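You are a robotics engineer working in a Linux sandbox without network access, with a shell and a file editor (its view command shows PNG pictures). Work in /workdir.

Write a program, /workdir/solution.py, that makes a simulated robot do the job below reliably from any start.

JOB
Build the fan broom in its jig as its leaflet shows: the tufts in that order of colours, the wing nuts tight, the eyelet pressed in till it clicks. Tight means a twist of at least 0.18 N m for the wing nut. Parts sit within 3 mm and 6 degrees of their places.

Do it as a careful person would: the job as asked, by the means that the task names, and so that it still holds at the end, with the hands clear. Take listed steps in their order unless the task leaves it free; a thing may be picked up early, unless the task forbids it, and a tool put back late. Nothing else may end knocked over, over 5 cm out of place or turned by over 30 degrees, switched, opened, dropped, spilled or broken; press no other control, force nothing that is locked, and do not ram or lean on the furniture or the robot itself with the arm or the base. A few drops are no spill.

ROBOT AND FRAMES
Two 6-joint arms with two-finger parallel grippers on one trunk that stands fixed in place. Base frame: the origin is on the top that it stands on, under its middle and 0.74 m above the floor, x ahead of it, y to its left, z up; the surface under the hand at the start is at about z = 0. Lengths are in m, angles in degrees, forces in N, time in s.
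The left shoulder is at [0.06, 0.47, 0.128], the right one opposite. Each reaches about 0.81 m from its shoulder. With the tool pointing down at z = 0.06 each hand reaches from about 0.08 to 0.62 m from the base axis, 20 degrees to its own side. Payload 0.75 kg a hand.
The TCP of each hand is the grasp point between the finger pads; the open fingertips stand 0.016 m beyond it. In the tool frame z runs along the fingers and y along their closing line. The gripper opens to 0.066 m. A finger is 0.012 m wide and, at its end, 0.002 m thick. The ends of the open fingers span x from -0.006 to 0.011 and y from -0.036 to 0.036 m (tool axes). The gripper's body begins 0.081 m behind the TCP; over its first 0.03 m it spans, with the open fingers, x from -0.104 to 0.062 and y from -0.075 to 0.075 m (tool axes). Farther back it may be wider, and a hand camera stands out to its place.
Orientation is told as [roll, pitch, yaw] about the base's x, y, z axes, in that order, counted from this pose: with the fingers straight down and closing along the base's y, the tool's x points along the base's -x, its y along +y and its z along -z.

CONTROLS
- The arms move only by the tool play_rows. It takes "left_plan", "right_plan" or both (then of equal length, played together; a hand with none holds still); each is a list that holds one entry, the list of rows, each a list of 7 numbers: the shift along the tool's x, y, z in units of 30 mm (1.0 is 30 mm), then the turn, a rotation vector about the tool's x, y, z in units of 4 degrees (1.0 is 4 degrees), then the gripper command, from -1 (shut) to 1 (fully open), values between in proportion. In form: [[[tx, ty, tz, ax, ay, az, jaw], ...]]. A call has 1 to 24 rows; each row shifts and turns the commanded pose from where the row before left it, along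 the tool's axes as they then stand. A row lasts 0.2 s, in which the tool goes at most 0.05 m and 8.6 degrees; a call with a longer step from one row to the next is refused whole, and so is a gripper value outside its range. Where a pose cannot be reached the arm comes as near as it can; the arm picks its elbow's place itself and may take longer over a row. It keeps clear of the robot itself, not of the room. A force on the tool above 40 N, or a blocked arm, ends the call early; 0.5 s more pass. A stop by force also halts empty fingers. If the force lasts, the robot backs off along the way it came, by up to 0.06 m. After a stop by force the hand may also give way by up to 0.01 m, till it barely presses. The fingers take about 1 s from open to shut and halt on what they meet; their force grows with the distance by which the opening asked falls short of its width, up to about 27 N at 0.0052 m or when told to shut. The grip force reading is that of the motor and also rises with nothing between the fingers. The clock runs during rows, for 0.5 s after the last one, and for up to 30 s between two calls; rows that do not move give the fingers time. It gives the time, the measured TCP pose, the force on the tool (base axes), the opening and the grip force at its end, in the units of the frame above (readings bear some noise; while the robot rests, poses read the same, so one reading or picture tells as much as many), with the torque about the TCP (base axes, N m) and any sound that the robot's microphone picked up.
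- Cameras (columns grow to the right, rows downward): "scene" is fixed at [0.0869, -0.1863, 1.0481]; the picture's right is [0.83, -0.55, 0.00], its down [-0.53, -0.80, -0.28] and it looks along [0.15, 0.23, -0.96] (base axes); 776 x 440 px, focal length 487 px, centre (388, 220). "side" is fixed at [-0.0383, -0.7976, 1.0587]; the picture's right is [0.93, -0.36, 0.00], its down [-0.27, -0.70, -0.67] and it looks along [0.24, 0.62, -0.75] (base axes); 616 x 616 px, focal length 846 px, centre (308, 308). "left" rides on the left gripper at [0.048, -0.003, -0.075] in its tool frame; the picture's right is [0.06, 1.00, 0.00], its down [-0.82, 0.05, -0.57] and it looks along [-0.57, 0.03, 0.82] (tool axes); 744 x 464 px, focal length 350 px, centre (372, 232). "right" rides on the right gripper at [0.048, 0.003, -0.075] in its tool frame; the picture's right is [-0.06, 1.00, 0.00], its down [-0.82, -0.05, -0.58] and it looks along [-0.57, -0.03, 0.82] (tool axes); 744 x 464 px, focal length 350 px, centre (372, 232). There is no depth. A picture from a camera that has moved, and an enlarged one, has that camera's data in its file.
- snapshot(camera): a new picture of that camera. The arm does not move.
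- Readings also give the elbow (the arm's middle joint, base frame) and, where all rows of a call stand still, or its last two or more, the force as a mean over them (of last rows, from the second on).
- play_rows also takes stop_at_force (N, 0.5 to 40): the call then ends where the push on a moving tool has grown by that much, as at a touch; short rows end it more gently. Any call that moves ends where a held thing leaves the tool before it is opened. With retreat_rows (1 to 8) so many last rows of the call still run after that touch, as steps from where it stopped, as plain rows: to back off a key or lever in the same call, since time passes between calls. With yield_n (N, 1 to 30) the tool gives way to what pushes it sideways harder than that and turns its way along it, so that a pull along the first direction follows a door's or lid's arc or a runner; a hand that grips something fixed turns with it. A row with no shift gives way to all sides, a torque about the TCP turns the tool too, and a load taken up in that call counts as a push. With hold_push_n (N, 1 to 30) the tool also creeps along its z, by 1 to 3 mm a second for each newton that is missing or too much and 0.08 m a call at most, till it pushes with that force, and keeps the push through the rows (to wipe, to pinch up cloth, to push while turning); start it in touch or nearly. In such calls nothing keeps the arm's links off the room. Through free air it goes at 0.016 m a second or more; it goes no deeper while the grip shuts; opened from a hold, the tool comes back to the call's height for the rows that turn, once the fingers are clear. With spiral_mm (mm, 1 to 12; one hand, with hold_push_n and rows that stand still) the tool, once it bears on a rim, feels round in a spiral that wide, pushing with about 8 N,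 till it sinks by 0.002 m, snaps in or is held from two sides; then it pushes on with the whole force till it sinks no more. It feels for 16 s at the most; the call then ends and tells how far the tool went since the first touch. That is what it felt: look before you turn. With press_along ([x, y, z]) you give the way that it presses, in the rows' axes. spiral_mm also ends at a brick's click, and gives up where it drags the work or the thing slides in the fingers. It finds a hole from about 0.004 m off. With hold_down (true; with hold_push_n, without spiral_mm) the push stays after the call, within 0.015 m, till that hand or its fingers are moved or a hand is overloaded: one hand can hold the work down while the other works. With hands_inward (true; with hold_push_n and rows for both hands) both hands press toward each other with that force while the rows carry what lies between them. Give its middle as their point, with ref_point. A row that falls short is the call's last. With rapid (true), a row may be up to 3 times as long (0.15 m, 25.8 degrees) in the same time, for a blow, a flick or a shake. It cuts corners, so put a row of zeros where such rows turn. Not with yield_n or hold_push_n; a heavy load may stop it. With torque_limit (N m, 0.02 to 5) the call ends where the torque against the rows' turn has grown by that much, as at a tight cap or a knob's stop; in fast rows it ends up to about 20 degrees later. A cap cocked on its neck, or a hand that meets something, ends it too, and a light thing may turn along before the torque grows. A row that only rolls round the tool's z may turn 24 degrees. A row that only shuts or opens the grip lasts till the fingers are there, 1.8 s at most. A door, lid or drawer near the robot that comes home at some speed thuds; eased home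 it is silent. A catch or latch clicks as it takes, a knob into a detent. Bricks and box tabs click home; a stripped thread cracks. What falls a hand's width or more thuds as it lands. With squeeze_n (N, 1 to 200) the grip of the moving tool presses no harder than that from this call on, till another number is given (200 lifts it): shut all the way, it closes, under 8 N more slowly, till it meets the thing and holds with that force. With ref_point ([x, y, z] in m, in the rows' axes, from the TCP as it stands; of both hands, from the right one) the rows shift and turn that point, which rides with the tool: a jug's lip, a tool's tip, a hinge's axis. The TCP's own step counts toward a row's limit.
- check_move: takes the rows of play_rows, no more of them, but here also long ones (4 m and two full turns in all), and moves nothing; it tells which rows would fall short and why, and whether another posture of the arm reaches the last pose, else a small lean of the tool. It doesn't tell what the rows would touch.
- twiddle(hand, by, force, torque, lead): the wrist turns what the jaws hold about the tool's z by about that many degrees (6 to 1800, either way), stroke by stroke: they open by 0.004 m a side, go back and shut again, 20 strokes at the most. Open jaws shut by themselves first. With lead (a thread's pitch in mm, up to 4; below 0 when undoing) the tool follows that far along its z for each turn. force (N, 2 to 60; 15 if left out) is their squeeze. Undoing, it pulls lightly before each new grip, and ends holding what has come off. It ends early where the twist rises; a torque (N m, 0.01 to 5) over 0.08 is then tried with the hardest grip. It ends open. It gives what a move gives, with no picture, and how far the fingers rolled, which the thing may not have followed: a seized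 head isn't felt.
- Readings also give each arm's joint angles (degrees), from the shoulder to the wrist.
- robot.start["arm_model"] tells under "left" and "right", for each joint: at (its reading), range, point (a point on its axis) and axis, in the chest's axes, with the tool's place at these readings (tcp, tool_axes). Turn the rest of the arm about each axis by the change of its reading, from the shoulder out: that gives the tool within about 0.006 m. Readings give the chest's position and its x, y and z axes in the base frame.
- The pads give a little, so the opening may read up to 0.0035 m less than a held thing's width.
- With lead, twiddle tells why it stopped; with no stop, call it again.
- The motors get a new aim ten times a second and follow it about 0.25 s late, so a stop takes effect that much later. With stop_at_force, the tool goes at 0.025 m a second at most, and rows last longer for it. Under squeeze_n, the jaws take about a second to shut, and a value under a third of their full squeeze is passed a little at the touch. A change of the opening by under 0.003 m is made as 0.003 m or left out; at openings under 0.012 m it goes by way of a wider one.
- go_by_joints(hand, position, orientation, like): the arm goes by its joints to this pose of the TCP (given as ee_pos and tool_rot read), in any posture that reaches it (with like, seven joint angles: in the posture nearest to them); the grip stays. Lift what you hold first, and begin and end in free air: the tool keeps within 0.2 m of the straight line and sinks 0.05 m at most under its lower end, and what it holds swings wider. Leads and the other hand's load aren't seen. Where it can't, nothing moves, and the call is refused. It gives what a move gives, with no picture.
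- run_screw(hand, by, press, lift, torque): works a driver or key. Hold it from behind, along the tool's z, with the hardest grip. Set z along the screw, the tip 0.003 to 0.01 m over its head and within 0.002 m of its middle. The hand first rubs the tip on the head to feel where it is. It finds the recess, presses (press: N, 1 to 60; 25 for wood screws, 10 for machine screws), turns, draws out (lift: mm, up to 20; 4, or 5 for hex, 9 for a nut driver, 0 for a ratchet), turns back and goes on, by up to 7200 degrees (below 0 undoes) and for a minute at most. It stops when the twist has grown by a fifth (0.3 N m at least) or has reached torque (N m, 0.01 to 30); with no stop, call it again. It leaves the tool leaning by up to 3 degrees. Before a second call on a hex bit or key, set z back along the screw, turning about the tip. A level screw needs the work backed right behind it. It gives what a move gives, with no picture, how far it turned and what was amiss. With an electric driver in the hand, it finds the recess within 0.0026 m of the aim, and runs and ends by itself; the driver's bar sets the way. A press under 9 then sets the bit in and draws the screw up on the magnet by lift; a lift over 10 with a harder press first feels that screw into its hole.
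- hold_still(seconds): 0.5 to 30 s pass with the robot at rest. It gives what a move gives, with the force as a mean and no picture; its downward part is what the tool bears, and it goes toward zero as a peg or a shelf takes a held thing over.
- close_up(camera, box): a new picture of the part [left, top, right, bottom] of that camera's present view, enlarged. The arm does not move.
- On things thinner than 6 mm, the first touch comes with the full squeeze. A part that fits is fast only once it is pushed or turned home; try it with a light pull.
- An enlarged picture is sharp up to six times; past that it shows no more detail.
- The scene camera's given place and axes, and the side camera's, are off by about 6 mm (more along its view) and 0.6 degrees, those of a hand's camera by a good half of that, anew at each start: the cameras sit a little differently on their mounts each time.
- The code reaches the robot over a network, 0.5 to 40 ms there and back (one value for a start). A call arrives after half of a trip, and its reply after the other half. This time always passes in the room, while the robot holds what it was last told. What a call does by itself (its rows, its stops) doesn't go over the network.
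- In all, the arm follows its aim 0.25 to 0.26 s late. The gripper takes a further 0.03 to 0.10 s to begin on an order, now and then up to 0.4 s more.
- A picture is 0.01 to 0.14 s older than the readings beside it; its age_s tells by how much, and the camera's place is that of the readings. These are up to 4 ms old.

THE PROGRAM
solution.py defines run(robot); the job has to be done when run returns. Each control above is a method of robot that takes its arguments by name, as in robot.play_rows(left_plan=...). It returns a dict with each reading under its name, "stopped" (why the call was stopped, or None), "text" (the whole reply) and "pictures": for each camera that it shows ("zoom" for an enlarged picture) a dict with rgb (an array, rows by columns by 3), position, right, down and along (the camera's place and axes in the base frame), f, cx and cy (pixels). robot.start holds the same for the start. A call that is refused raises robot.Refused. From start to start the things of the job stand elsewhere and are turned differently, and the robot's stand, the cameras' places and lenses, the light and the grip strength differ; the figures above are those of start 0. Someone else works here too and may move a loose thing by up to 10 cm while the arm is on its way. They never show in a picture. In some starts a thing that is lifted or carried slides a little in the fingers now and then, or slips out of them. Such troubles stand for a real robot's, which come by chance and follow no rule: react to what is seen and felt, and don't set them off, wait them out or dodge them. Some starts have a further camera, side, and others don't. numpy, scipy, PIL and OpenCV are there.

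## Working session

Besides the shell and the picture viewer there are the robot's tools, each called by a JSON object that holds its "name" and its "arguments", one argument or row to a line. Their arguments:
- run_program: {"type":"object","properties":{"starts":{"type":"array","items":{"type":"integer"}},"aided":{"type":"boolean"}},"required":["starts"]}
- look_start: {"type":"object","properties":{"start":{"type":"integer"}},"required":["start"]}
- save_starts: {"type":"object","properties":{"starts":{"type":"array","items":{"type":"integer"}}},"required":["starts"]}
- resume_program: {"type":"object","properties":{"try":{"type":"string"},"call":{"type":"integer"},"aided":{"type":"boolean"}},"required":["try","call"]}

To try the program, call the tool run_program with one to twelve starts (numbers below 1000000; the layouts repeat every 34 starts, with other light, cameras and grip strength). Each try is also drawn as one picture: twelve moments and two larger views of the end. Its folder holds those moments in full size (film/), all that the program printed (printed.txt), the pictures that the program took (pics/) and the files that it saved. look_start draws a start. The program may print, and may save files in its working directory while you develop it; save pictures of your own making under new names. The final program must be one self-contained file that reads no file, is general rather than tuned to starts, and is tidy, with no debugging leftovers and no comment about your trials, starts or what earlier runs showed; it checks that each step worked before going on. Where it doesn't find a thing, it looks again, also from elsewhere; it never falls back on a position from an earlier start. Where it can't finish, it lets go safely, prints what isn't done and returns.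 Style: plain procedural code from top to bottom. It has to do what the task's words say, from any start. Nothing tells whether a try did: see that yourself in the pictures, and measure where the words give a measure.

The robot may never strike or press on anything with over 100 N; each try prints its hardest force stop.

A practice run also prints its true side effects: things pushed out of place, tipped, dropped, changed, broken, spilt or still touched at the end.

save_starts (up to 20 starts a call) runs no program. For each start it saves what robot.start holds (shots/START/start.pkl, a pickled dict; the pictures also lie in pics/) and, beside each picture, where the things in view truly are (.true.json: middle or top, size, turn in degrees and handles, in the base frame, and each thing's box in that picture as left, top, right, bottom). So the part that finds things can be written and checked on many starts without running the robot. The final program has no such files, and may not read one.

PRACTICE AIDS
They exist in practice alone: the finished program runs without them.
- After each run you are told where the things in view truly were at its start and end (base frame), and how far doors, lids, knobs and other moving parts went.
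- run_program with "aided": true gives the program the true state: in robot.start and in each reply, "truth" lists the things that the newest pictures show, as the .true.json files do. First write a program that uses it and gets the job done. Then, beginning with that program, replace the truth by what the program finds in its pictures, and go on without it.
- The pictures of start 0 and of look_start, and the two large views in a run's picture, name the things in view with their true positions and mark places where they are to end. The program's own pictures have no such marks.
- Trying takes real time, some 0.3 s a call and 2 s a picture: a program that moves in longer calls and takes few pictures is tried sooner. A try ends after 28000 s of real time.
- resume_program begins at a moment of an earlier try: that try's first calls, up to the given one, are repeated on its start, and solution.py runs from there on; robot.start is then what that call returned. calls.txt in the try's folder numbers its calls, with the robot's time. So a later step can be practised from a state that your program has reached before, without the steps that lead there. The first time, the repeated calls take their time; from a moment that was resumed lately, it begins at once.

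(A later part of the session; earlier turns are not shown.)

```bash
cd /workdir; cat src/a_base.py src/b_models.py src/c_vision.py
```

```text
"""Builds the fan broom in its jig. Lengths are in mm, angles in degrees, poses are 4 x 4 matrices."""
import itertools

import cv2
import numpy as np
from numpy.linalg import inv, norm
from scipy.optimize import least_squares
from scipy.spatial import ConvexHull
from scipy.spatial.transform import Rotation

HANDS = ('left', 'right')
ARM = {hand: {} for hand in HANDS}
CAMERA = {}
ROOM = {}
PARTS = []


class Trouble(Exception):
    """A step that did not work."""


# ---------------------------------------------------------------- geometry

def shift(x=0., y=0., z=0.):
    pose = np.eye(4)
    pose[:3, 3] = x, y, z
    return pose


def turn(axis, angle):
    i, j = {'x': (1, 2), 'y': (2, 0), 'z': (0, 1)}[axis]
    pose = np.eye(4)
    pose[i, i] = pose[j, j] = np.cos(np.radians(angle))
    pose[j, i] = np.sin(np.radians(angle))
    pose[i, j] = -pose[j, i]
    return pose


def twist(vector):
    """The pose for three shifts and a rotation vector."""
    pose = shift(*vector[:3])
    pose[:3, :3] = cv2.Rodrigues(np.radians(np.array(vector[3:], float)))[0]
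    return pose


def untwist(pose):
    return np.r_[pose[:3, 3], Rotation.from_matrix(pose[:3, :3]).as_rotvec(degrees=True)]


def apply(pose, points):
    return np.asarray(points, float) @ pose[:3, :3].T + pose[:3, 3]


def flat(x, y, yaw, z=0.):
    return shift(x, y, z) @ turn('z', yaw)


def heading(pose):
    return np.degrees(np.arctan2(pose[1, 0], pose[0, 0]))


def lean(pose):
    return np.degrees(np.arccos(min(1., abs(pose[2, 2]))))


def wrap(angle, period=360.):
    return (angle + period / 2) % period - period / 2


def apart(first, second):
    return norm(first[:2, 3] - second[:2, 3])


def polar(radius, angle):
    """A point of the fan; the angle counts from its middle line."""
    return radius * np.sin(np.radians(angle)), radius * np.cos(np.radians(angle))


def pointing(yaw, pitch=0., roll=0.):
    """The tool pointing down; a positive pitch leans it away from its camera."""
    return turn('z', yaw) @ turn('y', pitch) @ turn('x', roll) @ turn('y', 180)


# ---------------------------------------------------------------- shapes of the things

TABLE, WOOD, BROWN, RED, YELLOW, GREEN, BLUE, STRAW, STEEL, HUB, HOLE, DULL, UNSURE = range(13)
TINTS = np.array([(0, 0, 0), (.17, .36, 0), (.38, .25, 0), (.68, .06, 0), (.07, .72, 0), (-.34, .66, 0), (-.35, -.47, 0),
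                  (.11, .19, 0), (0, -.03, 0), (0, -.03, 0), (.38, .25, 0), (.2, .2, 0), (0, 0, 0)])
PLATE = [(35, -110), (125.4, 59.8), (164, 169.3), (65, 242.2)]
PLATE += [(-x, y) for x, y in PLATE[::-1]]
STUDS = [polar(112, 47.7), (0, 83), polar(112, -47.7)]
STUD_TOP, CLAMP_TOP, FAN_TOP, HANDLE_TOP = 55., 42.7, 33.7, 30.
EYE_HOLE = (0, -85)
SLOT_PITCH, SLOT_END = 12, 94.3
WING = [(5, 1), (8, 1), (16, 8), (18, 16), (15, 20.15), (8.9, 18.1), (5, 9.1)]


def prism(outline, bottom, top):
    return np.array([(x, y, z) for z in (bottom, top) for x, y in outline], float)


def circle(radius, middle=(0, 0), corners=16):
    return np.array([polar(radius, angle) for angle in np.arange(corners) * 360 / corners]) + middle


def block(x0, x1, y0, y1, bottom, top):
    return prism([(x0, y0), (x1, y0), (x1, y1), (x0, y1)], bottom, top)


def lathed(profile, middle=(0, 0), corners=16):
    """A round body from (radius, height) pairs."""
    return np.array([(x, y, z) for radius, z in profile for x, y in circle(radius, middle, corners)])


def arc(inner, outer, half, bottom, top, pieces):
    angles = np.linspace(-half, half, pieces + 1)
    return [prism([polar(inner, a), polar(outer, a), polar(outer, b), polar(inner, b)], bottom, top)
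            for a, b in zip(angles, angles[1:])]


def ring(inner, outer, bottom, top, chamfer):
    """A ring with chamfered rims, in convex pieces."""
    section = [point for r, s in ((inner, 1), (outer, -1)) for z, t in ((bottom, 1), (top, -1))
               for point in ((r + s * chamfer, z), (r, z + t * chamfer))]
    return [np.array([(*polar(r, angle + side), z) for r, z in section for side in (0, 15)]) for angle in range(0, 360, 15)]


def make_model(solids, spacing, backdrop=TABLE, rough=0.):
    """Faces and evenly spaced edge points of a list of convex (corners, material) solids with so rough a surface."""
    planes, points, tangents, owners = [], [], [], []
    for corners, material in solids:
        hull = ConvexHull(corners)
        planes.append(hull.equations[np.unique(hull.equations.round(3) + 0., axis=0, return_index=True)[1]])
        for face, neighbours in enumerate(hull.neighbors if material != UNSURE else []):
            for k, other in enumerate(neighbours):
                if other > face and hull.equations[face, :3] @ hull.equations[other, :3] < .9999:
                    start, end = corners[np.delete(hull.simplices[face], k)]
                    count = max(1, round(norm(end - start) / spacing))
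                    points += [start + (end - start) * (i + .5) / count for i in range(count)]
                    tangents += [(end - start) / norm(end - start)] * count
                    owners += [material] * count
    return dict(planes=np.vstack(planes).astype(np.float32), firsts=np.cumsum([0] + [len(p) for p in planes[:-1]]),
                materials=np.array([material for _, material in solids]), points=np.array(points),
                tangents=np.array(tangents), owners=np.array(owners), corners=np.vstack([corners for corners, _ in solids]),
                backdrop=backdrop, rough=rough)


def slot_wall(slot, side, radius):
    return apply(turn('z', -slot * SLOT_PITCH), [8.5 * side, np.sqrt(radius ** 2 - 8.5 ** 2), 0])[:2]


def stud_solid(foot, middle=(0, 0), corners=12):
    return lathed([(2.95, foot), (2.95, STUD_TOP - 1.5), (2, STUD_TOP)], middle, corners)


def jig_solids():
    stock = arc(73, SLOT_END, 54.2, 12, 33.5, 12) + arc(93.5, 130.1, 54.2, 12, 20, 12)
    stock += [block(-13, 13, -70, 76, 12, HANDLE_TOP), block(-15, 15, -100, -70, 12, HANDLE_TOP)]
    stock += [prism([slot_wall(k, 1, 93.5), slot_wall(k, 1, 129.4), slot_wall(k + 1, -1, 129.4),
                     slot_wall(k + 1, -1, 93.5)], 12, 32) for k in range(-3, 3)]
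    wood = [prism(PLATE, 0, 12), block(-14.8, 14.8, -110, -100.5, 12, 23.5)] + arc(200.5, 215.6, 43.1, 12, 20.4, 10)
    pins = []
    for side in (-1, 1):
        stock.append(prism([slot_wall(3 * side, side, 93.5), slot_wall(3 * side, side, 129.3), polar(130.1, 45 * side),
                            polar(130.1, 54.2 * side), polar(93.5, 54.2 * side)], 12, 33.5))
        wood += [block(14 * side, 27.8 * side, y - 12.3, y + 12.3, 12, 23.5) for y in (22.1, -47.9)]
        pins += [prism(circle(4.4, (x * side, y), 12), 12, top) for x, y, top in ((70.1, 19.8, 13), (102.7, 88.9, 24))]
    beside = [block(121, 129, -205, -35, 0, 12), block(113, 137, -205, -35, 0, 3), block(20, 60, -195, -155, 0, 22)]
    studs, hole = [stud_solid(FAN_TOP, stud) for stud in STUDS], [prism(circle(6.5, EYE_HOLE, 24), 13, HANDLE_TOP + .02)]
    groups = (stock, BROWN), (studs, STEEL), (hole, HOLE), (wood, WOOD), (pins, HUB), (beside, UNSURE)
    return [(solid, material) for group, material in groups for solid in group]


def tuft_solids(colour):
    """A tuft along y, from its butt at the origin."""
    along_y = turn('x', -90)
    straw = np.vstack([lathed([(6.5, 75)], corners=8), lathed([(1, 170)], corners=8) * (19, 7, 1)])
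    return [(apply(along_y, lathed([(6.8, 2.3), (6.8, 59.7)])), colour),
            (apply(along_y, lathed([(5.2, 0), (5.6, 75)])), DULL), (apply(along_y, straw), UNSURE)]


def clamp_solids():
    holes = [prism(circle(3.75, stud), -.02, 9.02) for stud in STUDS]
    return [(s, RED) for s in arc(73, 129, 54, 0, 9, 24)] + [(s, DULL) for s in holes]


def washer_solids():
    return [(s, STEEL) for s in ring(3.5, 11, 0, 2.6, .5)]


def nut_solids():
    wing = np.array([(x, y, z) for x, z in WING for y in (-1.75, 1.75)])
    return [(wing, STEEL), (wing * (-1, 1, 1), STEEL)] + [(s, HUB) for s in ring(3.35, 7, 0, 9.1, .5)]


def eyelet_solids():
    shank = [lathed([(5.1, 0), (6.4, 2.1), (6.4, 12)], corners=24)]
    return [(s, STEEL) for s in ring(4, 11.5, 12, 21, .5)] + [(s, HUB) for s in shank]

# ---------------------------------------------------------------- pictures and edge fitting

CREASED = (STEEL, HUB, WOOD, BROWN)
LOOSE = ((WOOD, HUB), (RED, DULL))


def given_pose(raw):
    """The camera's pose as the robot tells it."""
    pose = shift(*np.array(raw['position']) * 1000)
    pose[:3, :3] = Rotation.from_matrix(np.array([raw['right'], raw['down'], raw['along']]).T).as_matrix()
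    return pose


def lens_of(camera, raw):
    """A picture's camera data, without its colours."""
    return dict(camera=camera, f=raw['f'], centre=np.array([raw['cx'], raw['cy']]),
                free=np.ones(np.shape(raw['rgb'])[:2], np.uint8))


def white_balance(raw):
    """The gains that make the plain surfaces in a picture grey."""
    rgb = np.asarray(raw['rgb'], np.float32)[::4, ::4].reshape(-1, 3)
    tint = tint_of(rgb)
    plain = tint[(np.abs(tint).max(1) < .25) & (rgb.min(1) > 60)]
    cast = np.median(plain, 0) if len(plain) > 500 else np.zeros(2)
    return np.exp([-cast[0], 0, cast[1]]).astype(np.float32)


def tint_of(rgb):
    """Red against green and green against blue, which shade hardly changes."""
    return -np.diff(np.log(rgb + 12), axis=-1)


def project(pic, points, pose=np.eye(4)):
    seen = apply(inv(pic['pose']) @ pose, points)
    return pic['f'] * seen[..., :2] / np.maximum(seen[..., 2:], 1) + pic['centre'], seen[..., 2]


def sample(image, pixels, border=cv2.BORDER_REPLICATE):
    pixels = (pixels - .5).astype(np.float32)
    return cv2.remap(image, pixels[..., 0], pixels[..., 1], cv2.INTER_LINEAR, borderMode=border)


def in_view(pic, pixels):
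    height, width = pic['free'].shape
    inside = (pixels > 3).all(-1) & (pixels < (width - 3, height - 3)).all(-1)
    u, v = np.moveaxis(np.where(inside[..., None], pixels, 0).astype(int), -1, 0)
    return inside & (pic['free'][v, u] > 0)


def top_view(pic, area, height, cell):
    """The level plane at this height over (x0, x1, y0, y1): colours, what is in view, and each cell's place."""
    x, y = np.meshgrid(np.arange(area[0], area[1], cell), np.arange(area[2], area[3], cell))
    places = np.stack([x, y, np.full(x.shape, height)], -1)
    pixels, depth = project(pic, places)
    seen = in_view(pic, pixels) & (depth > 20)
    coarse = cell * pic['f'] / np.median(depth[seen]) if seen.any() else 1
    rgb = cv2.GaussianBlur(pic['rgb'], (0, 0), .4 * coarse) if coarse > 1.3 else pic['rgb']
    return sample(rgb, np.clip(pixels, -9, 9999)), seen, places


def first_hit(model, pic, pose, pixels):
    """Material, depth and surface normal of the model at these pixels."""
    camera, planes, breaks = inv(pose) @ pic['pose'], model['planes'], model['firsts'][1:]
    rays = np.float32(camera[:3, :3] @ np.c_[(pixels - pic['centre']) / pic['f'], np.ones(len(pixels))].T)
    heights = np.float32(planes @ camera[:, 3] + 1e-6)
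    nearness = (planes[:, :3] / -heights[:, None]) @ rays
    hits = np.zeros((len(breaks) + 2, len(pixels)), np.float32)
    for hit, solid, front in zip(hits[1:], np.split(nearness, breaks), np.split(heights > 0, breaks)):
        if front.any():
            enter = solid[front].min(0)
            hit[:] = enter * (enter > solid[~front].max(0, initial=0))
    nearest, material = hits.max(0), np.r_[model['backdrop'], model['materials']][hits.argmax(0)]
    face = planes[(nearness == nearest).argmax(0), :3]
    return material, 1 / np.maximum(nearest, 1e-9), face * np.isin(material, CREASED)[:, None]


def differ(first, second, crease):
    """Whether two hits lie on other materials, or on either side of a crease in metal."""
    return (first[0] != second[0]) | (norm(first[2] - second[2], axis=1) > crease)


def outline(model, pic, pose):
    """The numbers of the model's visible edge points, with their normals and steps of tint."""
    pixels, depth = project(pic, model['points'], pose)
    along = project(pic, model['points'] + .1 * model['tangents'], pose)[0] - pixels
    length = norm(along, axis=1)
    keep = np.flatnonzero((depth > 20) & in_view(pic, pixels) & (length * depth > .035 * pic['f']))
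    normals = along[keep, ::-1] * (1, -1) / length[keep, None]
    if not len(keep):
        return keep, normals, normals
    crease = .7 if pic['f'] > 7 * depth[keep].mean() else .95
    before, after = (first_hit(model, pic, pose, pixels[keep] + normals * s) for s in (-.05, .05))
    good = differ(before, after, crease) & (before[0] != UNSURE) & (after[0] != UNSURE)
    good &= np.abs(np.minimum(before[1], after[1]) - depth[keep]) < 1.2
    for near, s in ((before, -2.5), (after, 2.5)):
        if good.any():
            beside = first_hit(model, pic, pose, (pixels[keep] + normals * s)[good])
            good[good] = ~differ([a[good] for a in near], beside, crease)
    return keep[good], normals[good], (TINTS[after[0]] - TINTS[before[0]])[good]


def find_edges(pic, pixels, normals, steps, reach):
    """How far along each normal the picture has its edge, and whether it has one."""
    offsets = np.arange(-reach - 4, reach + 4.1, .5)
    line = pixels[:, None] + normals[:, None] * offsets[:, None]
    across = (normals[:, ::-1] * (1, -1))[:, None]
    profile = np.mean([sample(pic['rgb'], line + across * s) for s in (-1.5, -.5, .5, 1.5)], 0)
    slope = np.pad(norm(profile[:, 2:] - profile[:, :-2], axis=2), ((0, 0), (1, 1)))
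    size = norm(steps, axis=1)
    colours = np.dstack([tint_of(profile), np.log(profile[..., 1] + 12)])
    summed = np.cumsum((colours * (steps / np.maximum(size, .01)[:, None] ** 2)[:, None]).sum(2), 1)
    j = np.arange(8, len(offsets) - 8)
    tinted = np.minimum((summed[:, j + 6] - summed[:, j + 1] - summed[:, j - 2] + summed[:, j - 7]) / 5, 1)
    plain = slope[:, j] / (slope[:, j] + 12)
    strength = np.where((size > .1)[:, None], tinted, plain)
    best = (strength * np.exp(-.5 * (offsets[j] / (.9 * reach)) ** 2)).argmax(1)
    rows = np.arange(len(best))[:, None]
    found = strength[rows[:, 0], best] > .3
    peak = j[best] - 3 + slope[rows, j[best, None] + np.arange(-3, 4)].argmax(1)
    weights = slope[rows, peak[:, None] + np.arange(-2, 3)] ** 2
    return offsets[peak] + .5 * weights @ np.arange(-2, 3) / (weights.sum(1) + 1e-6), found


def fit_model(model, pic, guess, doubt, reaches, frame=None, edges=outline, play=()):
    """Move the model onto the picture's edges, held to the guess by its doubt along and about the frame's axes.

    With a play, and doubts for it, the jig's plate and the clamp may also move against the stock, each in x, y and yaw.
    Gives the pose, the share of the outline that fits, the number of fitting points, the spread left and the play.
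    """
    frame = guess if frame is None else frame
    start, doubt, rest = np.r_[np.zeros(6), play], np.array(doubt, float), inv(frame) @ guess
    move, grain = start, max(1., model['rough'] * pic['f'] / norm(pic['pose'][:3, 3] - frame[:3, 3]))
    for reach in (max(3, int(reach / grain)) for reach in reaches):
        shown, normals, steps = edges(model, pic, frame @ twist(move[:6]) @ rest)

        def placed(vector):
            points = model['points'][shown]
            for materials, loose in zip(LOOSE, vector[6:].reshape(-1, 3)):
                points = np.where(np.isin(model['owners'][shown, None], materials), apply(flat(*loose), points), points)
            return project(pic, points, frame @ twist(vector[:6]) @ rest)[0]

        pixels = placed(move)
        offsets, found = find_edges(pic, pixels, normals * grain, steps, reach) if len(shown) else (0, np.zeros(0, bool))
        if found.sum() < 8:
            return guess, 0., 0, doubt, play

        def misfit(vector):
            return (((placed(vector) - pixels) * normals).sum(1) / grain - offsets)[found]

        for k in range(6):
            error = misfit(move)
            slopes = np.array([(misfit(move + e * 1e-3) - error) * 1e3 for e in np.eye(len(move))]).T
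            scale = max(.5, reach / 2 * .6 ** k)
            weights = 1 / (1 + (error / scale) ** 2) / (2 * scale) ** 2
            stiffness = slopes.T @ (slopes * weights[:, None]) + np.diag(doubt ** -2)
            move = move - np.linalg.solve(stiffness, slopes.T @ (weights * error) + (move - start) / doubt ** 2)
    fitting = int((np.abs(misfit(move)) < 1).sum())
    return frame @ twist(move[:6]) @ rest, fitting / len(shown), fitting, np.sqrt(np.diag(inv(stiffness))), move[6:]


def best_matches(layers, stencil, yaws):
    """For each cell, the best correlation of the layers with the stencil of each yaw, and that yaw."""
    best, best_yaw = np.full(layers[0].shape, -np.inf, np.float32), np.zeros(layers[0].shape)
    for yaw in yaws:
        score = sum(cv2.filter2D(np.float32(layer), -1, np.float32(kernel), borderType=cv2.BORDER_CONSTANT)
                    for layer, kernel in zip(layers, stencil(yaw)))
        best_yaw[score > best] = yaw
        best = np.maximum(best, score)
    return best, best_yaw


def paint(solids, pose, radius, cell):
    """The footprint of convex solids in a square of cells about the origin."""
    half = int(radius / cell)
    image = np.zeros((2 * half + 1, 2 * half + 1), np.uint8)
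    for corners in solids:
        cells = (apply(pose, corners)[:, :2] / cell + half) * 16
        cv2.fillConvexPoly(image, cv2.convexHull(cells.round().astype(np.int32)), 1, shift=4)
    return image.astype(np.float32)


def likeness(rgb, material, width=.11):
    return np.exp(-.5 * (norm(tint_of(rgb) - TINTS[material, :2], axis=-1) / width) ** 2)


def spot_jig(pic, area, yaws):
    """The jig's rough pose from its two wood colours, and how much of it matches."""
    rgb, seen, places = top_view(pic, area, 20, 4)
    wood, brown = likeness(rgb, WOOD) * seen, likeness(rgb, BROWN) * seen
    stock = [corners for corners, material in jig_solids() if material == BROWN]
    plate = [prism(PLATE, 0, 1)]

    def stencil(yaw):
        pose = turn('z', yaw) @ shift(0, -80)
        inner, whole = paint(stock, pose, 230, 4), paint(plate, pose, 230, 4)
        around = cv2.dilate(whole, np.ones((13, 13))) - whole
        return (whole - 3 * inner - around) / whole.sum(), (3 * inner - .5 * whole - .5 * around) / whole.sum()

    score, yaw = best_matches((wood, brown), stencil, yaws)
    cell = np.unravel_index(score.argmax(), score.shape)
    return flat(*places[cell][:2], yaw[cell]) @ shift(0, -80), score[cell]
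```

```bash
cd /workdir; cat src/d_arm.py
```

```text
# ---------------------------------------------------------------- the arms

SIGN = {'left': -1, 'right': 1}
JOINT_LOW = np.array([-170, -95, 30, -150, 12, -172])
JOINT_HIGH = np.array([170, 66, 160, 150, 121, 172])
SAG = np.array([0, -1., -.55, 0, 0, 0])
FRICTION = np.array([.12, .7, .35, .15, .2, .25])
FINE = np.array([.025, .03, .08, .1, .1, .3])
FULL_OPEN = 66.
TIP = np.array([3.7, 0, 15.2])
BODY = np.array([(0, y, -100, 22) for y in (-55, -28, 0, 28, 55)] + [(0, 0, z, 35) for z in (-130, -165, -200)]
                + [(50, 0, -78, 14), (30, 0, -88, 12), (-80, 0, -108, 27), (-50, 0, -120, 18)])
FINGER_TIP = block(-1.26, 8.75, -.1, 1.58, 15.22, 15.22)[:4]
FINGER_NECK = block(-14, 15.7, 3.46, 17.34, -20, -20)[:4]
FINGER_ROOT = block(-23, 20, 5, 33, -62, -27)
FINGER = np.vstack([FINGER_TIP + (FINGER_NECK - FINGER_TIP) * share for share in (0, .12, .25, .45, .7, 1)] + [FINGER_ROOT])
FINGER = np.vstack([FINGER, (FINGER[::2] + FINGER[1::2]) / 2])


def shoulder(hand):
    return np.array([60., -470. * SIGN[hand], 128.])


def links(hand, q):
    """Poses of the elbow, the wrist and the tool at these joint angles."""
    s = SIGN[hand]
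    elbow = shift(*shoulder(hand)) @ turn('z', s * q[0]) @ turn('y', q[1]) @ shift(60, 0, 300)
    wrist = elbow @ turn('y', q[2]) @ shift(z=300)
    return elbow, wrist, wrist @ turn('z', s * q[3]) @ turn('y', q[4]) @ turn('z', s * q[5]) @ shift(z=199.7)


def forward(hand, q):
    return links(hand, q)[2]


def inverse(hand, pose):
    s, wrist = SIGN[hand], apply(pose, [0, 0, -199.7]) - shoulder(hand)
    reach, upper = norm(wrist), np.hypot(60, 300)
    bearing, drop = np.degrees([np.arctan2(wrist[1], wrist[0]), np.arccos(wrist[2] / reach)])
    at_shoulder, at_wrist = (np.degrees(np.arccos(np.clip((a * a + reach * reach - b * b) / (2 * a * reach), -1, 1)))
                             for a, b in ((upper, 300), (300, upper)))
    q1 = drop - at_shoulder - np.degrees(np.arctan2(60, 300))
    rest = (turn('z', bearing) @ turn('y', drop + at_wrist)).T @ pose
    return np.array([s * bearing, q1, drop + at_wrist - q1, s * np.degrees(np.arctan2(rest[1, 2], rest[0, 2])),
                     np.degrees(np.arccos(np.clip(rest[2, 2], -1, 1))), s * np.degrees(np.arctan2(rest[2, 1], -rest[2, 0]))])


def tool(hand):
    """Where the tool truly is."""
    return forward(hand, ARM[hand]['q'] + ARM[hand]['offsets'])


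def joints_for(hand, pose):
    """The joint readings at which the tool truly has this pose, or None if it is out of reach."""
    true = inverse(hand, pose)
    q = true - ARM[hand]['offsets']
    return q if min(true[2], q[2]) > JOINT_LOW[2] and (q > JOINT_LOW).all() and (q < JOINT_HIGH).all() else None


def within_reach(hand, poses):
    """The first of these poses that the arm reaches."""
    for pose in poses:
        if joints_for(hand, pose) is not None:
            return pose
    raise Trouble('a pose is out of reach')


def read_pose(reply, hand):
    pose = shift(*np.array(reply[hand + '_ee_pos']) * 1000)
    pose[:3, :3] = Rotation.from_euler('xyz', reply[hand + '_tool_rot'], degrees=True).as_matrix()
    return pose @ turn('y', 180)


def call(control, **arguments):
    """One call of the robot; its readings are noted."""
    robot = ROOM['robot']
    try:
        reply = getattr(robot, control)(**arguments)
    except robot.Refused as refusal:
        raise Trouble(f'{control} was refused: {refusal}')
    ROOM['heard'] += ''.join(line for line in reply.get('text', '').splitlines() if line.startswith('heard'))
    for hand in HANDS:
        if hand + '_ee_pos' in reply:
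            ARM[hand].update(q=inverse(hand, read_pose(reply, hand)), width=reply[hand + '_gripper_width'] * 1000,
                             joints=reply[hand + '_joint angles'])
    return reply


def play(hand, poses, pace=45., **options):
    """Send the arm through these commanded poses; gives why it did not get through, or None."""
    arm, rows = ARM[hand], []
    for pose in poses:
        step = untwist(inv(arm['sent']) @ pose)
        count = int(max(1, np.ceil(norm(step[:3]) / pace), np.ceil(norm(step[3:]) / 8.4)))
        for k in range(count):
            along = apply(twist([0, 0, 0, *(-step[3:] * k / count)]), step[:3])
            rows.append(row(hand, np.r_[along, step[3:]] / count))
        arm['sent'] = pose
    return play_rows(hand, rows, **options)


def row(hand, step):
    return [*map(float, step[:3] / 30), *map(float, step[3:] / 4), ARM[hand]['jaw'] / 33 - 1]


def play_rows(hand, rows, **options):
    """Play rows that end at the pose noted as sent; gives why the arm did not get there, or None."""
    arm, reason = ARM[hand], None
    for first in range(0, len(rows), 24):
        reply = call('play_rows', **{hand + '_plan': [rows[first:first + 24]]}, **options)
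        reason = reply['stopped'] or next((key for key in reply if key.startswith(hand + ' hand out of reach')), None)
        if reason:
            break
    miss = untwist(inv(arm['sent']) @ forward(hand, arm['q'] + SAG))
    if reason or norm(miss[:3]) > 25 or norm(miss[3:]) > 6:
        resync(hand)
    return reason


def resync(hand):
    """Tell the arm its commanded pose outright, so that rows count from a known one."""
    for height in (0, 4, 12):
        pose = ARM[hand]['sent'] = shift(z=height) @ forward(hand, ARM[hand]['q'] + SAG)
        angles = Rotation.from_matrix((pose @ turn('y', 180))[:3, :3]).as_euler('xyz', degrees=True)
        try:
            call('go_by_joints', hand=hand, position=(pose[:3, 3] / 1000).tolist(), orientation=angles.tolist(),
                 like=list(ARM[hand]['joints']))
            return
        except Trouble:
            continue


def glide(hand, path, pace=45., urge=1., **options):
    """Run through joint angles, leading each joint by its sag and its friction."""
    poses, last = [], ARM[hand]['q']
    for q in path:
        poses.append(forward(hand, q + SAG + urge * FRICTION * np.clip((q - last) / FINE, -1, 1)))
        last = q
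    return play(hand, poses, pace, **options)


def between(hand, start, end, pace=45.):
    """Joint angles from start to end, about a row apart."""
    poses = [forward(hand, start + (end - start) * share) for share in np.linspace(0, 1, 7)]
    steps = np.array([untwist(inv(a) @ b) for a, b in zip(poses, poses[1:])])
    count = int(6 * max(norm(steps[:, :3], axis=1).max() / pace, norm(steps[:, 3:], axis=1).max() / 8.4) * 1.1) + 1
    return [start + (end - start) * (k + 1) / count for k in range(count)]


def straight(hand, start, goal, pace):
    """Joint angles along the straight way between two true poses, or None if some are out of reach."""
    step = untwist(inv(start) @ goal)
    count = int(max(norm(step[:3]) / pace, norm(step[3:]) / 7)) + 1
    path = [joints_for(hand, start @ twist(step * (k + 1) / count)) for k in range(count)]
    return None if any(q is None for q in path) else path


def slide(hand, goal, pace=20., **options):
    path = straight(hand, tool(hand), goal, pace)
    if path is None:
        raise Trouble('a pose is out of reach')
    return glide(hand, path, **options)


def settle(hand, goal, tolerance, tries=8):
    """Nudge the joints till the fingertips are at the goal."""
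    aim, urge = joints_for(hand, goal), np.ones(6)
    for _ in range(tries if aim is not None else 0):
        miss = apply(tool(hand), TIP) - apply(goal, TIP)
        if norm(miss[:2]) < tolerance and abs(miss[2]) < tolerance + .3:
            return True
        before = ARM[hand]['q']
        glide(hand, [aim], urge=urge)
        stuck = np.abs(ARM[hand]['q'] - before) < .3 * np.abs(aim - before) - FINE / 2
        urge = np.where(stuck, np.minimum(urge + .3, 2.2), 1)
    return False


def go(hand, goal, pace, tolerance):
    slide(hand, goal, pace)
    settle(hand, goal, tolerance)


def touch_down(hand, goal):
    """Go down to a pose and a little beyond it, till something stops the fingers."""
    for depth in (1, 3, 5):
        slide(hand, shift(z=-depth) @ goal)
        if apply(tool(hand), TIP)[2] > apply(goal, TIP)[2] - depth + 1:
            break


def relax(hand):
    """Stay in place without pressing on anything."""
    glide(hand, [ARM[hand]['q']])


def jaws(hand, width, **options):
    ARM[hand]['jaw'] = float(width)
    return play(hand, [ARM[hand]['sent']], **options)


def roll(hand, angle, step=24., **options):
    """Turn the wrist alone, clockwise as seen from above; gives the reason of a stop, or None."""
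    count = int(np.ceil(abs(angle) / step))
    ARM[hand]['sent'] = ARM[hand]['sent'] @ turn('z', angle)
    return play_rows(hand, [row(hand, np.array([0, 0, 0, 0, 0, angle / count]))] * count, **options)


def faces(corners):
    return np.unique(ConvexHull(corners).equations.round(4), axis=0)


def distance(solids, points):
    """About how far each point is from the nearest of some convex solids, given by their faces."""
    planes, firsts = np.vstack(solids), np.cumsum([0] + [len(solid) for solid in solids[:-1]])
    return np.maximum.reduceat(points @ planes[:, :3].T + planes[:, 3], firsts, axis=1).min(1)


def finger_points(width):
    side = np.c_[FINGER + (0, width / 2, 0), np.zeros(len(FINGER))]
    return np.vstack([side, side * (1, -1, 1, 1)])


def clearance(hand, q, solids, points):
    """The least room between the solids and the arm with these (x, y, z, radius) points on its tool."""
    elbow, wrist, pose = links(hand, q + ARM[hand]['offsets'])
    forearm = np.linspace(elbow[:3, 3], wrist[:3, 3], 6)
    spine = np.vstack([forearm, apply(elbow, [(-60, 0, 0)])])
    return (distance(solids, np.vstack([apply(pose, points[:, :3]), spine])) - np.r_[points[:, 3], [30] * 6, 45]).min()


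def bulk(hand):
    """The gripper and what it holds, as points on the tool."""
    return np.vstack([BODY, finger_points(max(ARM[hand]['jaw'], ARM[hand]['width'])), ARM[hand]['load']])


def inward(hand, pose):
    """The level direction from a pose to the arm's shoulder."""
    return np.r_[shoulder(hand)[:2] - pose[:2, 3], 0] / norm(shoulder(hand)[:2] - pose[:2, 3])


def raised(hand, pose):
    """Joint angles up from the pose till all is above the work: straight up as far as the reach and the room allow."""
    points, path = bulk(hand), []
    while (distance(ROOM['low'], apply(pose, points[:, :3])) - points[:, 3]).min() < 22 and len(path) < 12:
        steps = [(way, shift(*(inward(hand, pose) * way + (0, 0, 15))) @ pose) for way in (0, 6, 12, 20, -6, -12, -20)]
        steps = [(way, higher, joints_for(hand, higher)) for way, higher in steps if joints_for(hand, higher) is not None]
        if not steps:
            break
        _, pose, q = min(steps, key=lambda step: abs(step[0]) / 4 - min(clearance(hand, step[2], ROOM['tall'], points), 6))
        path.append(q)
    return path


def tucked(hand, q):
    """The arm drawn in at the same bearing and wrist roll."""
    return np.array([q[0], -18., 104., 0., 94., q[5]])


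def lifted(hand, q, height):
    """The arm with its tool higher by so much, and drawn in as far as that needs."""
    pose = forward(hand, q + ARM[hand]['offsets'])
    higher = (joints_for(hand, shift(*(inward(hand, pose) * way + (0, 0, height))) @ pose) for way in (0, 15, 30, 60))
    return next((joints for joints in higher if joints is not None), tucked(hand, q))


def travel(hand, goal, tries=2):
    """Go up, over and down to a true pose, by the lowest route that keeps clear of the room."""
    end = joints_for(hand, within_reach(hand, [goal]))
    up, down = [ARM[hand]['q']] + raised(hand, tool(hand)), raised(hand, goal)[::-1] + [end]
    other = HANDS[hand == 'left']
    solids = ROOM['tall'] + ROOM['low'] + [faces(arm_hull(other))]
    ends, routes = (up[-1], down[0]), []
    drawn_in = [tucked(hand, q) for q in ends]
    for via in ([], *([lifted(hand, q, height) for q in ends] for height in (20, 45)), drawn_in[:1], drawn_in[1:], drawn_in):
        stops = [up[-1]] + via + [down[0]]
        route = [q for a, b in zip(stops, stops[1:]) for q in between(hand, a, b)]
        room = [clearance(hand, q, solids, bulk(hand)) for q in [up[-1]] + route]
        routes.append((min(room) - min(room[0], room[-1], 18), route))
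        if routes[-1][0] > -3:
            break
    reason = glide(hand, up[1:] + max(routes, key=lambda r: r[0])[1] + down[1:])
    if reason and tries > 1 and 'out of reach' in reason:
        return travel(hand, goal, tries - 1)
    if reason:
        raise Trouble(f'the {hand} arm did not get there: {reason}')
    resync(hand)


def is_allowed(hand, q):
    """Whether the robot lets the arm take this posture; near its own body it has to be asked."""
    if clearance(hand, q, ROOM['body'], np.vstack([BODY, finger_points(FULL_OPEN)])) > 18:
        return True
    stops = [ARM[hand]['q'], tucked(hand, ARM[hand]['q']), tucked(hand, q), lifted(hand, q, 90), q]
    poses = [ARM[hand]['sent']] + [forward(hand, a + (b - a) * k / 4) for a, b in zip(stops, stops[1:]) for k in range(1, 5)]
    rows = [row(hand, untwist(inv(a) @ b)) for a, b in zip(poses, poses[1:])]
    return 'fall short' not in call('check_move', **{hand + '_plan': [rows]})['text']


def arm_hull(hand):
    elbow, wrist, pose = links(hand, ARM[hand]['q'])
    spine = np.vstack([shoulder(hand), elbow[:3, 3], wrist[:3, 3], apply(pose, bulk(hand)[:, :3])])
    return (spine[:, None] + 30 * np.vstack([np.eye(3), -np.eye(3)])).reshape(-1, 3)


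def is_parked(hand):
    return np.abs(ARM[hand]['q'] - tucked(hand, np.zeros(6))).max() < 8


def park(hand):
    """Draw the arm in at its own side of the table."""
    if not is_parked(hand):
        travel(hand, forward(hand, tucked(hand, np.zeros(6)) + ARM[hand]['offsets']))


def lay_out_room():
    """The fixed things as convex solids: the tall ones, and what lies low on the table."""
    jig, leaflet = ROOM['jig'], ROOM['jig'] @ ROOM['leaflet']
    mast = [lathed([(50, 0), (50, 45)]), lathed([(34, 0), (34, 95)]),
            np.vstack([lathed([(20, 90)]), lathed([(30, 700)], (-100, 0))])]
    bases = [lathed([(r, 0), (r, z)], shoulder(hand)[:2], 8) for hand in HANDS for r, z in ((108, 15), (70, 150))]
    stand = [(x, y, z) for y in (-212, 212) for x, z in ((-2, 0), (-2, 8), (150, 270), (195, 0))]
    walls = [apply(jig, block(-900, 900, 718, 1000, -10, 900)), apply(leaflet, block(200, 400, -1000, 1000, -10, 900))]
    other_work = apply(jig, block(-170, 250, -900, -560, 0, 110))
    ROOM['tall'] = [faces(solid) for solid in mast + bases + walls + [apply(leaflet, stand), other_work]]
    ROOM['body'] = [faces(solid) for solid in mast + [lathed([(132, 0), (96, 175)], shoulder(hand)[:2]) for hand in HANDS]]
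    ROOM['fittings'] = [faces(apply(jig, corners)) for corners, _ in jig_solids()]
    ROOM['low'] = [faces(block(-900, 1500, -1500, 1500, -100, 25)), faces(apply(jig, prism(PLATE, 0, 42))),
                   faces(apply(jig, block(-108, 108, 45, 130, 0, 66)))]


def take_turn(hand):
    """Only one arm is out over the table at a time."""
    park(HANDS[hand == 'left'])
```

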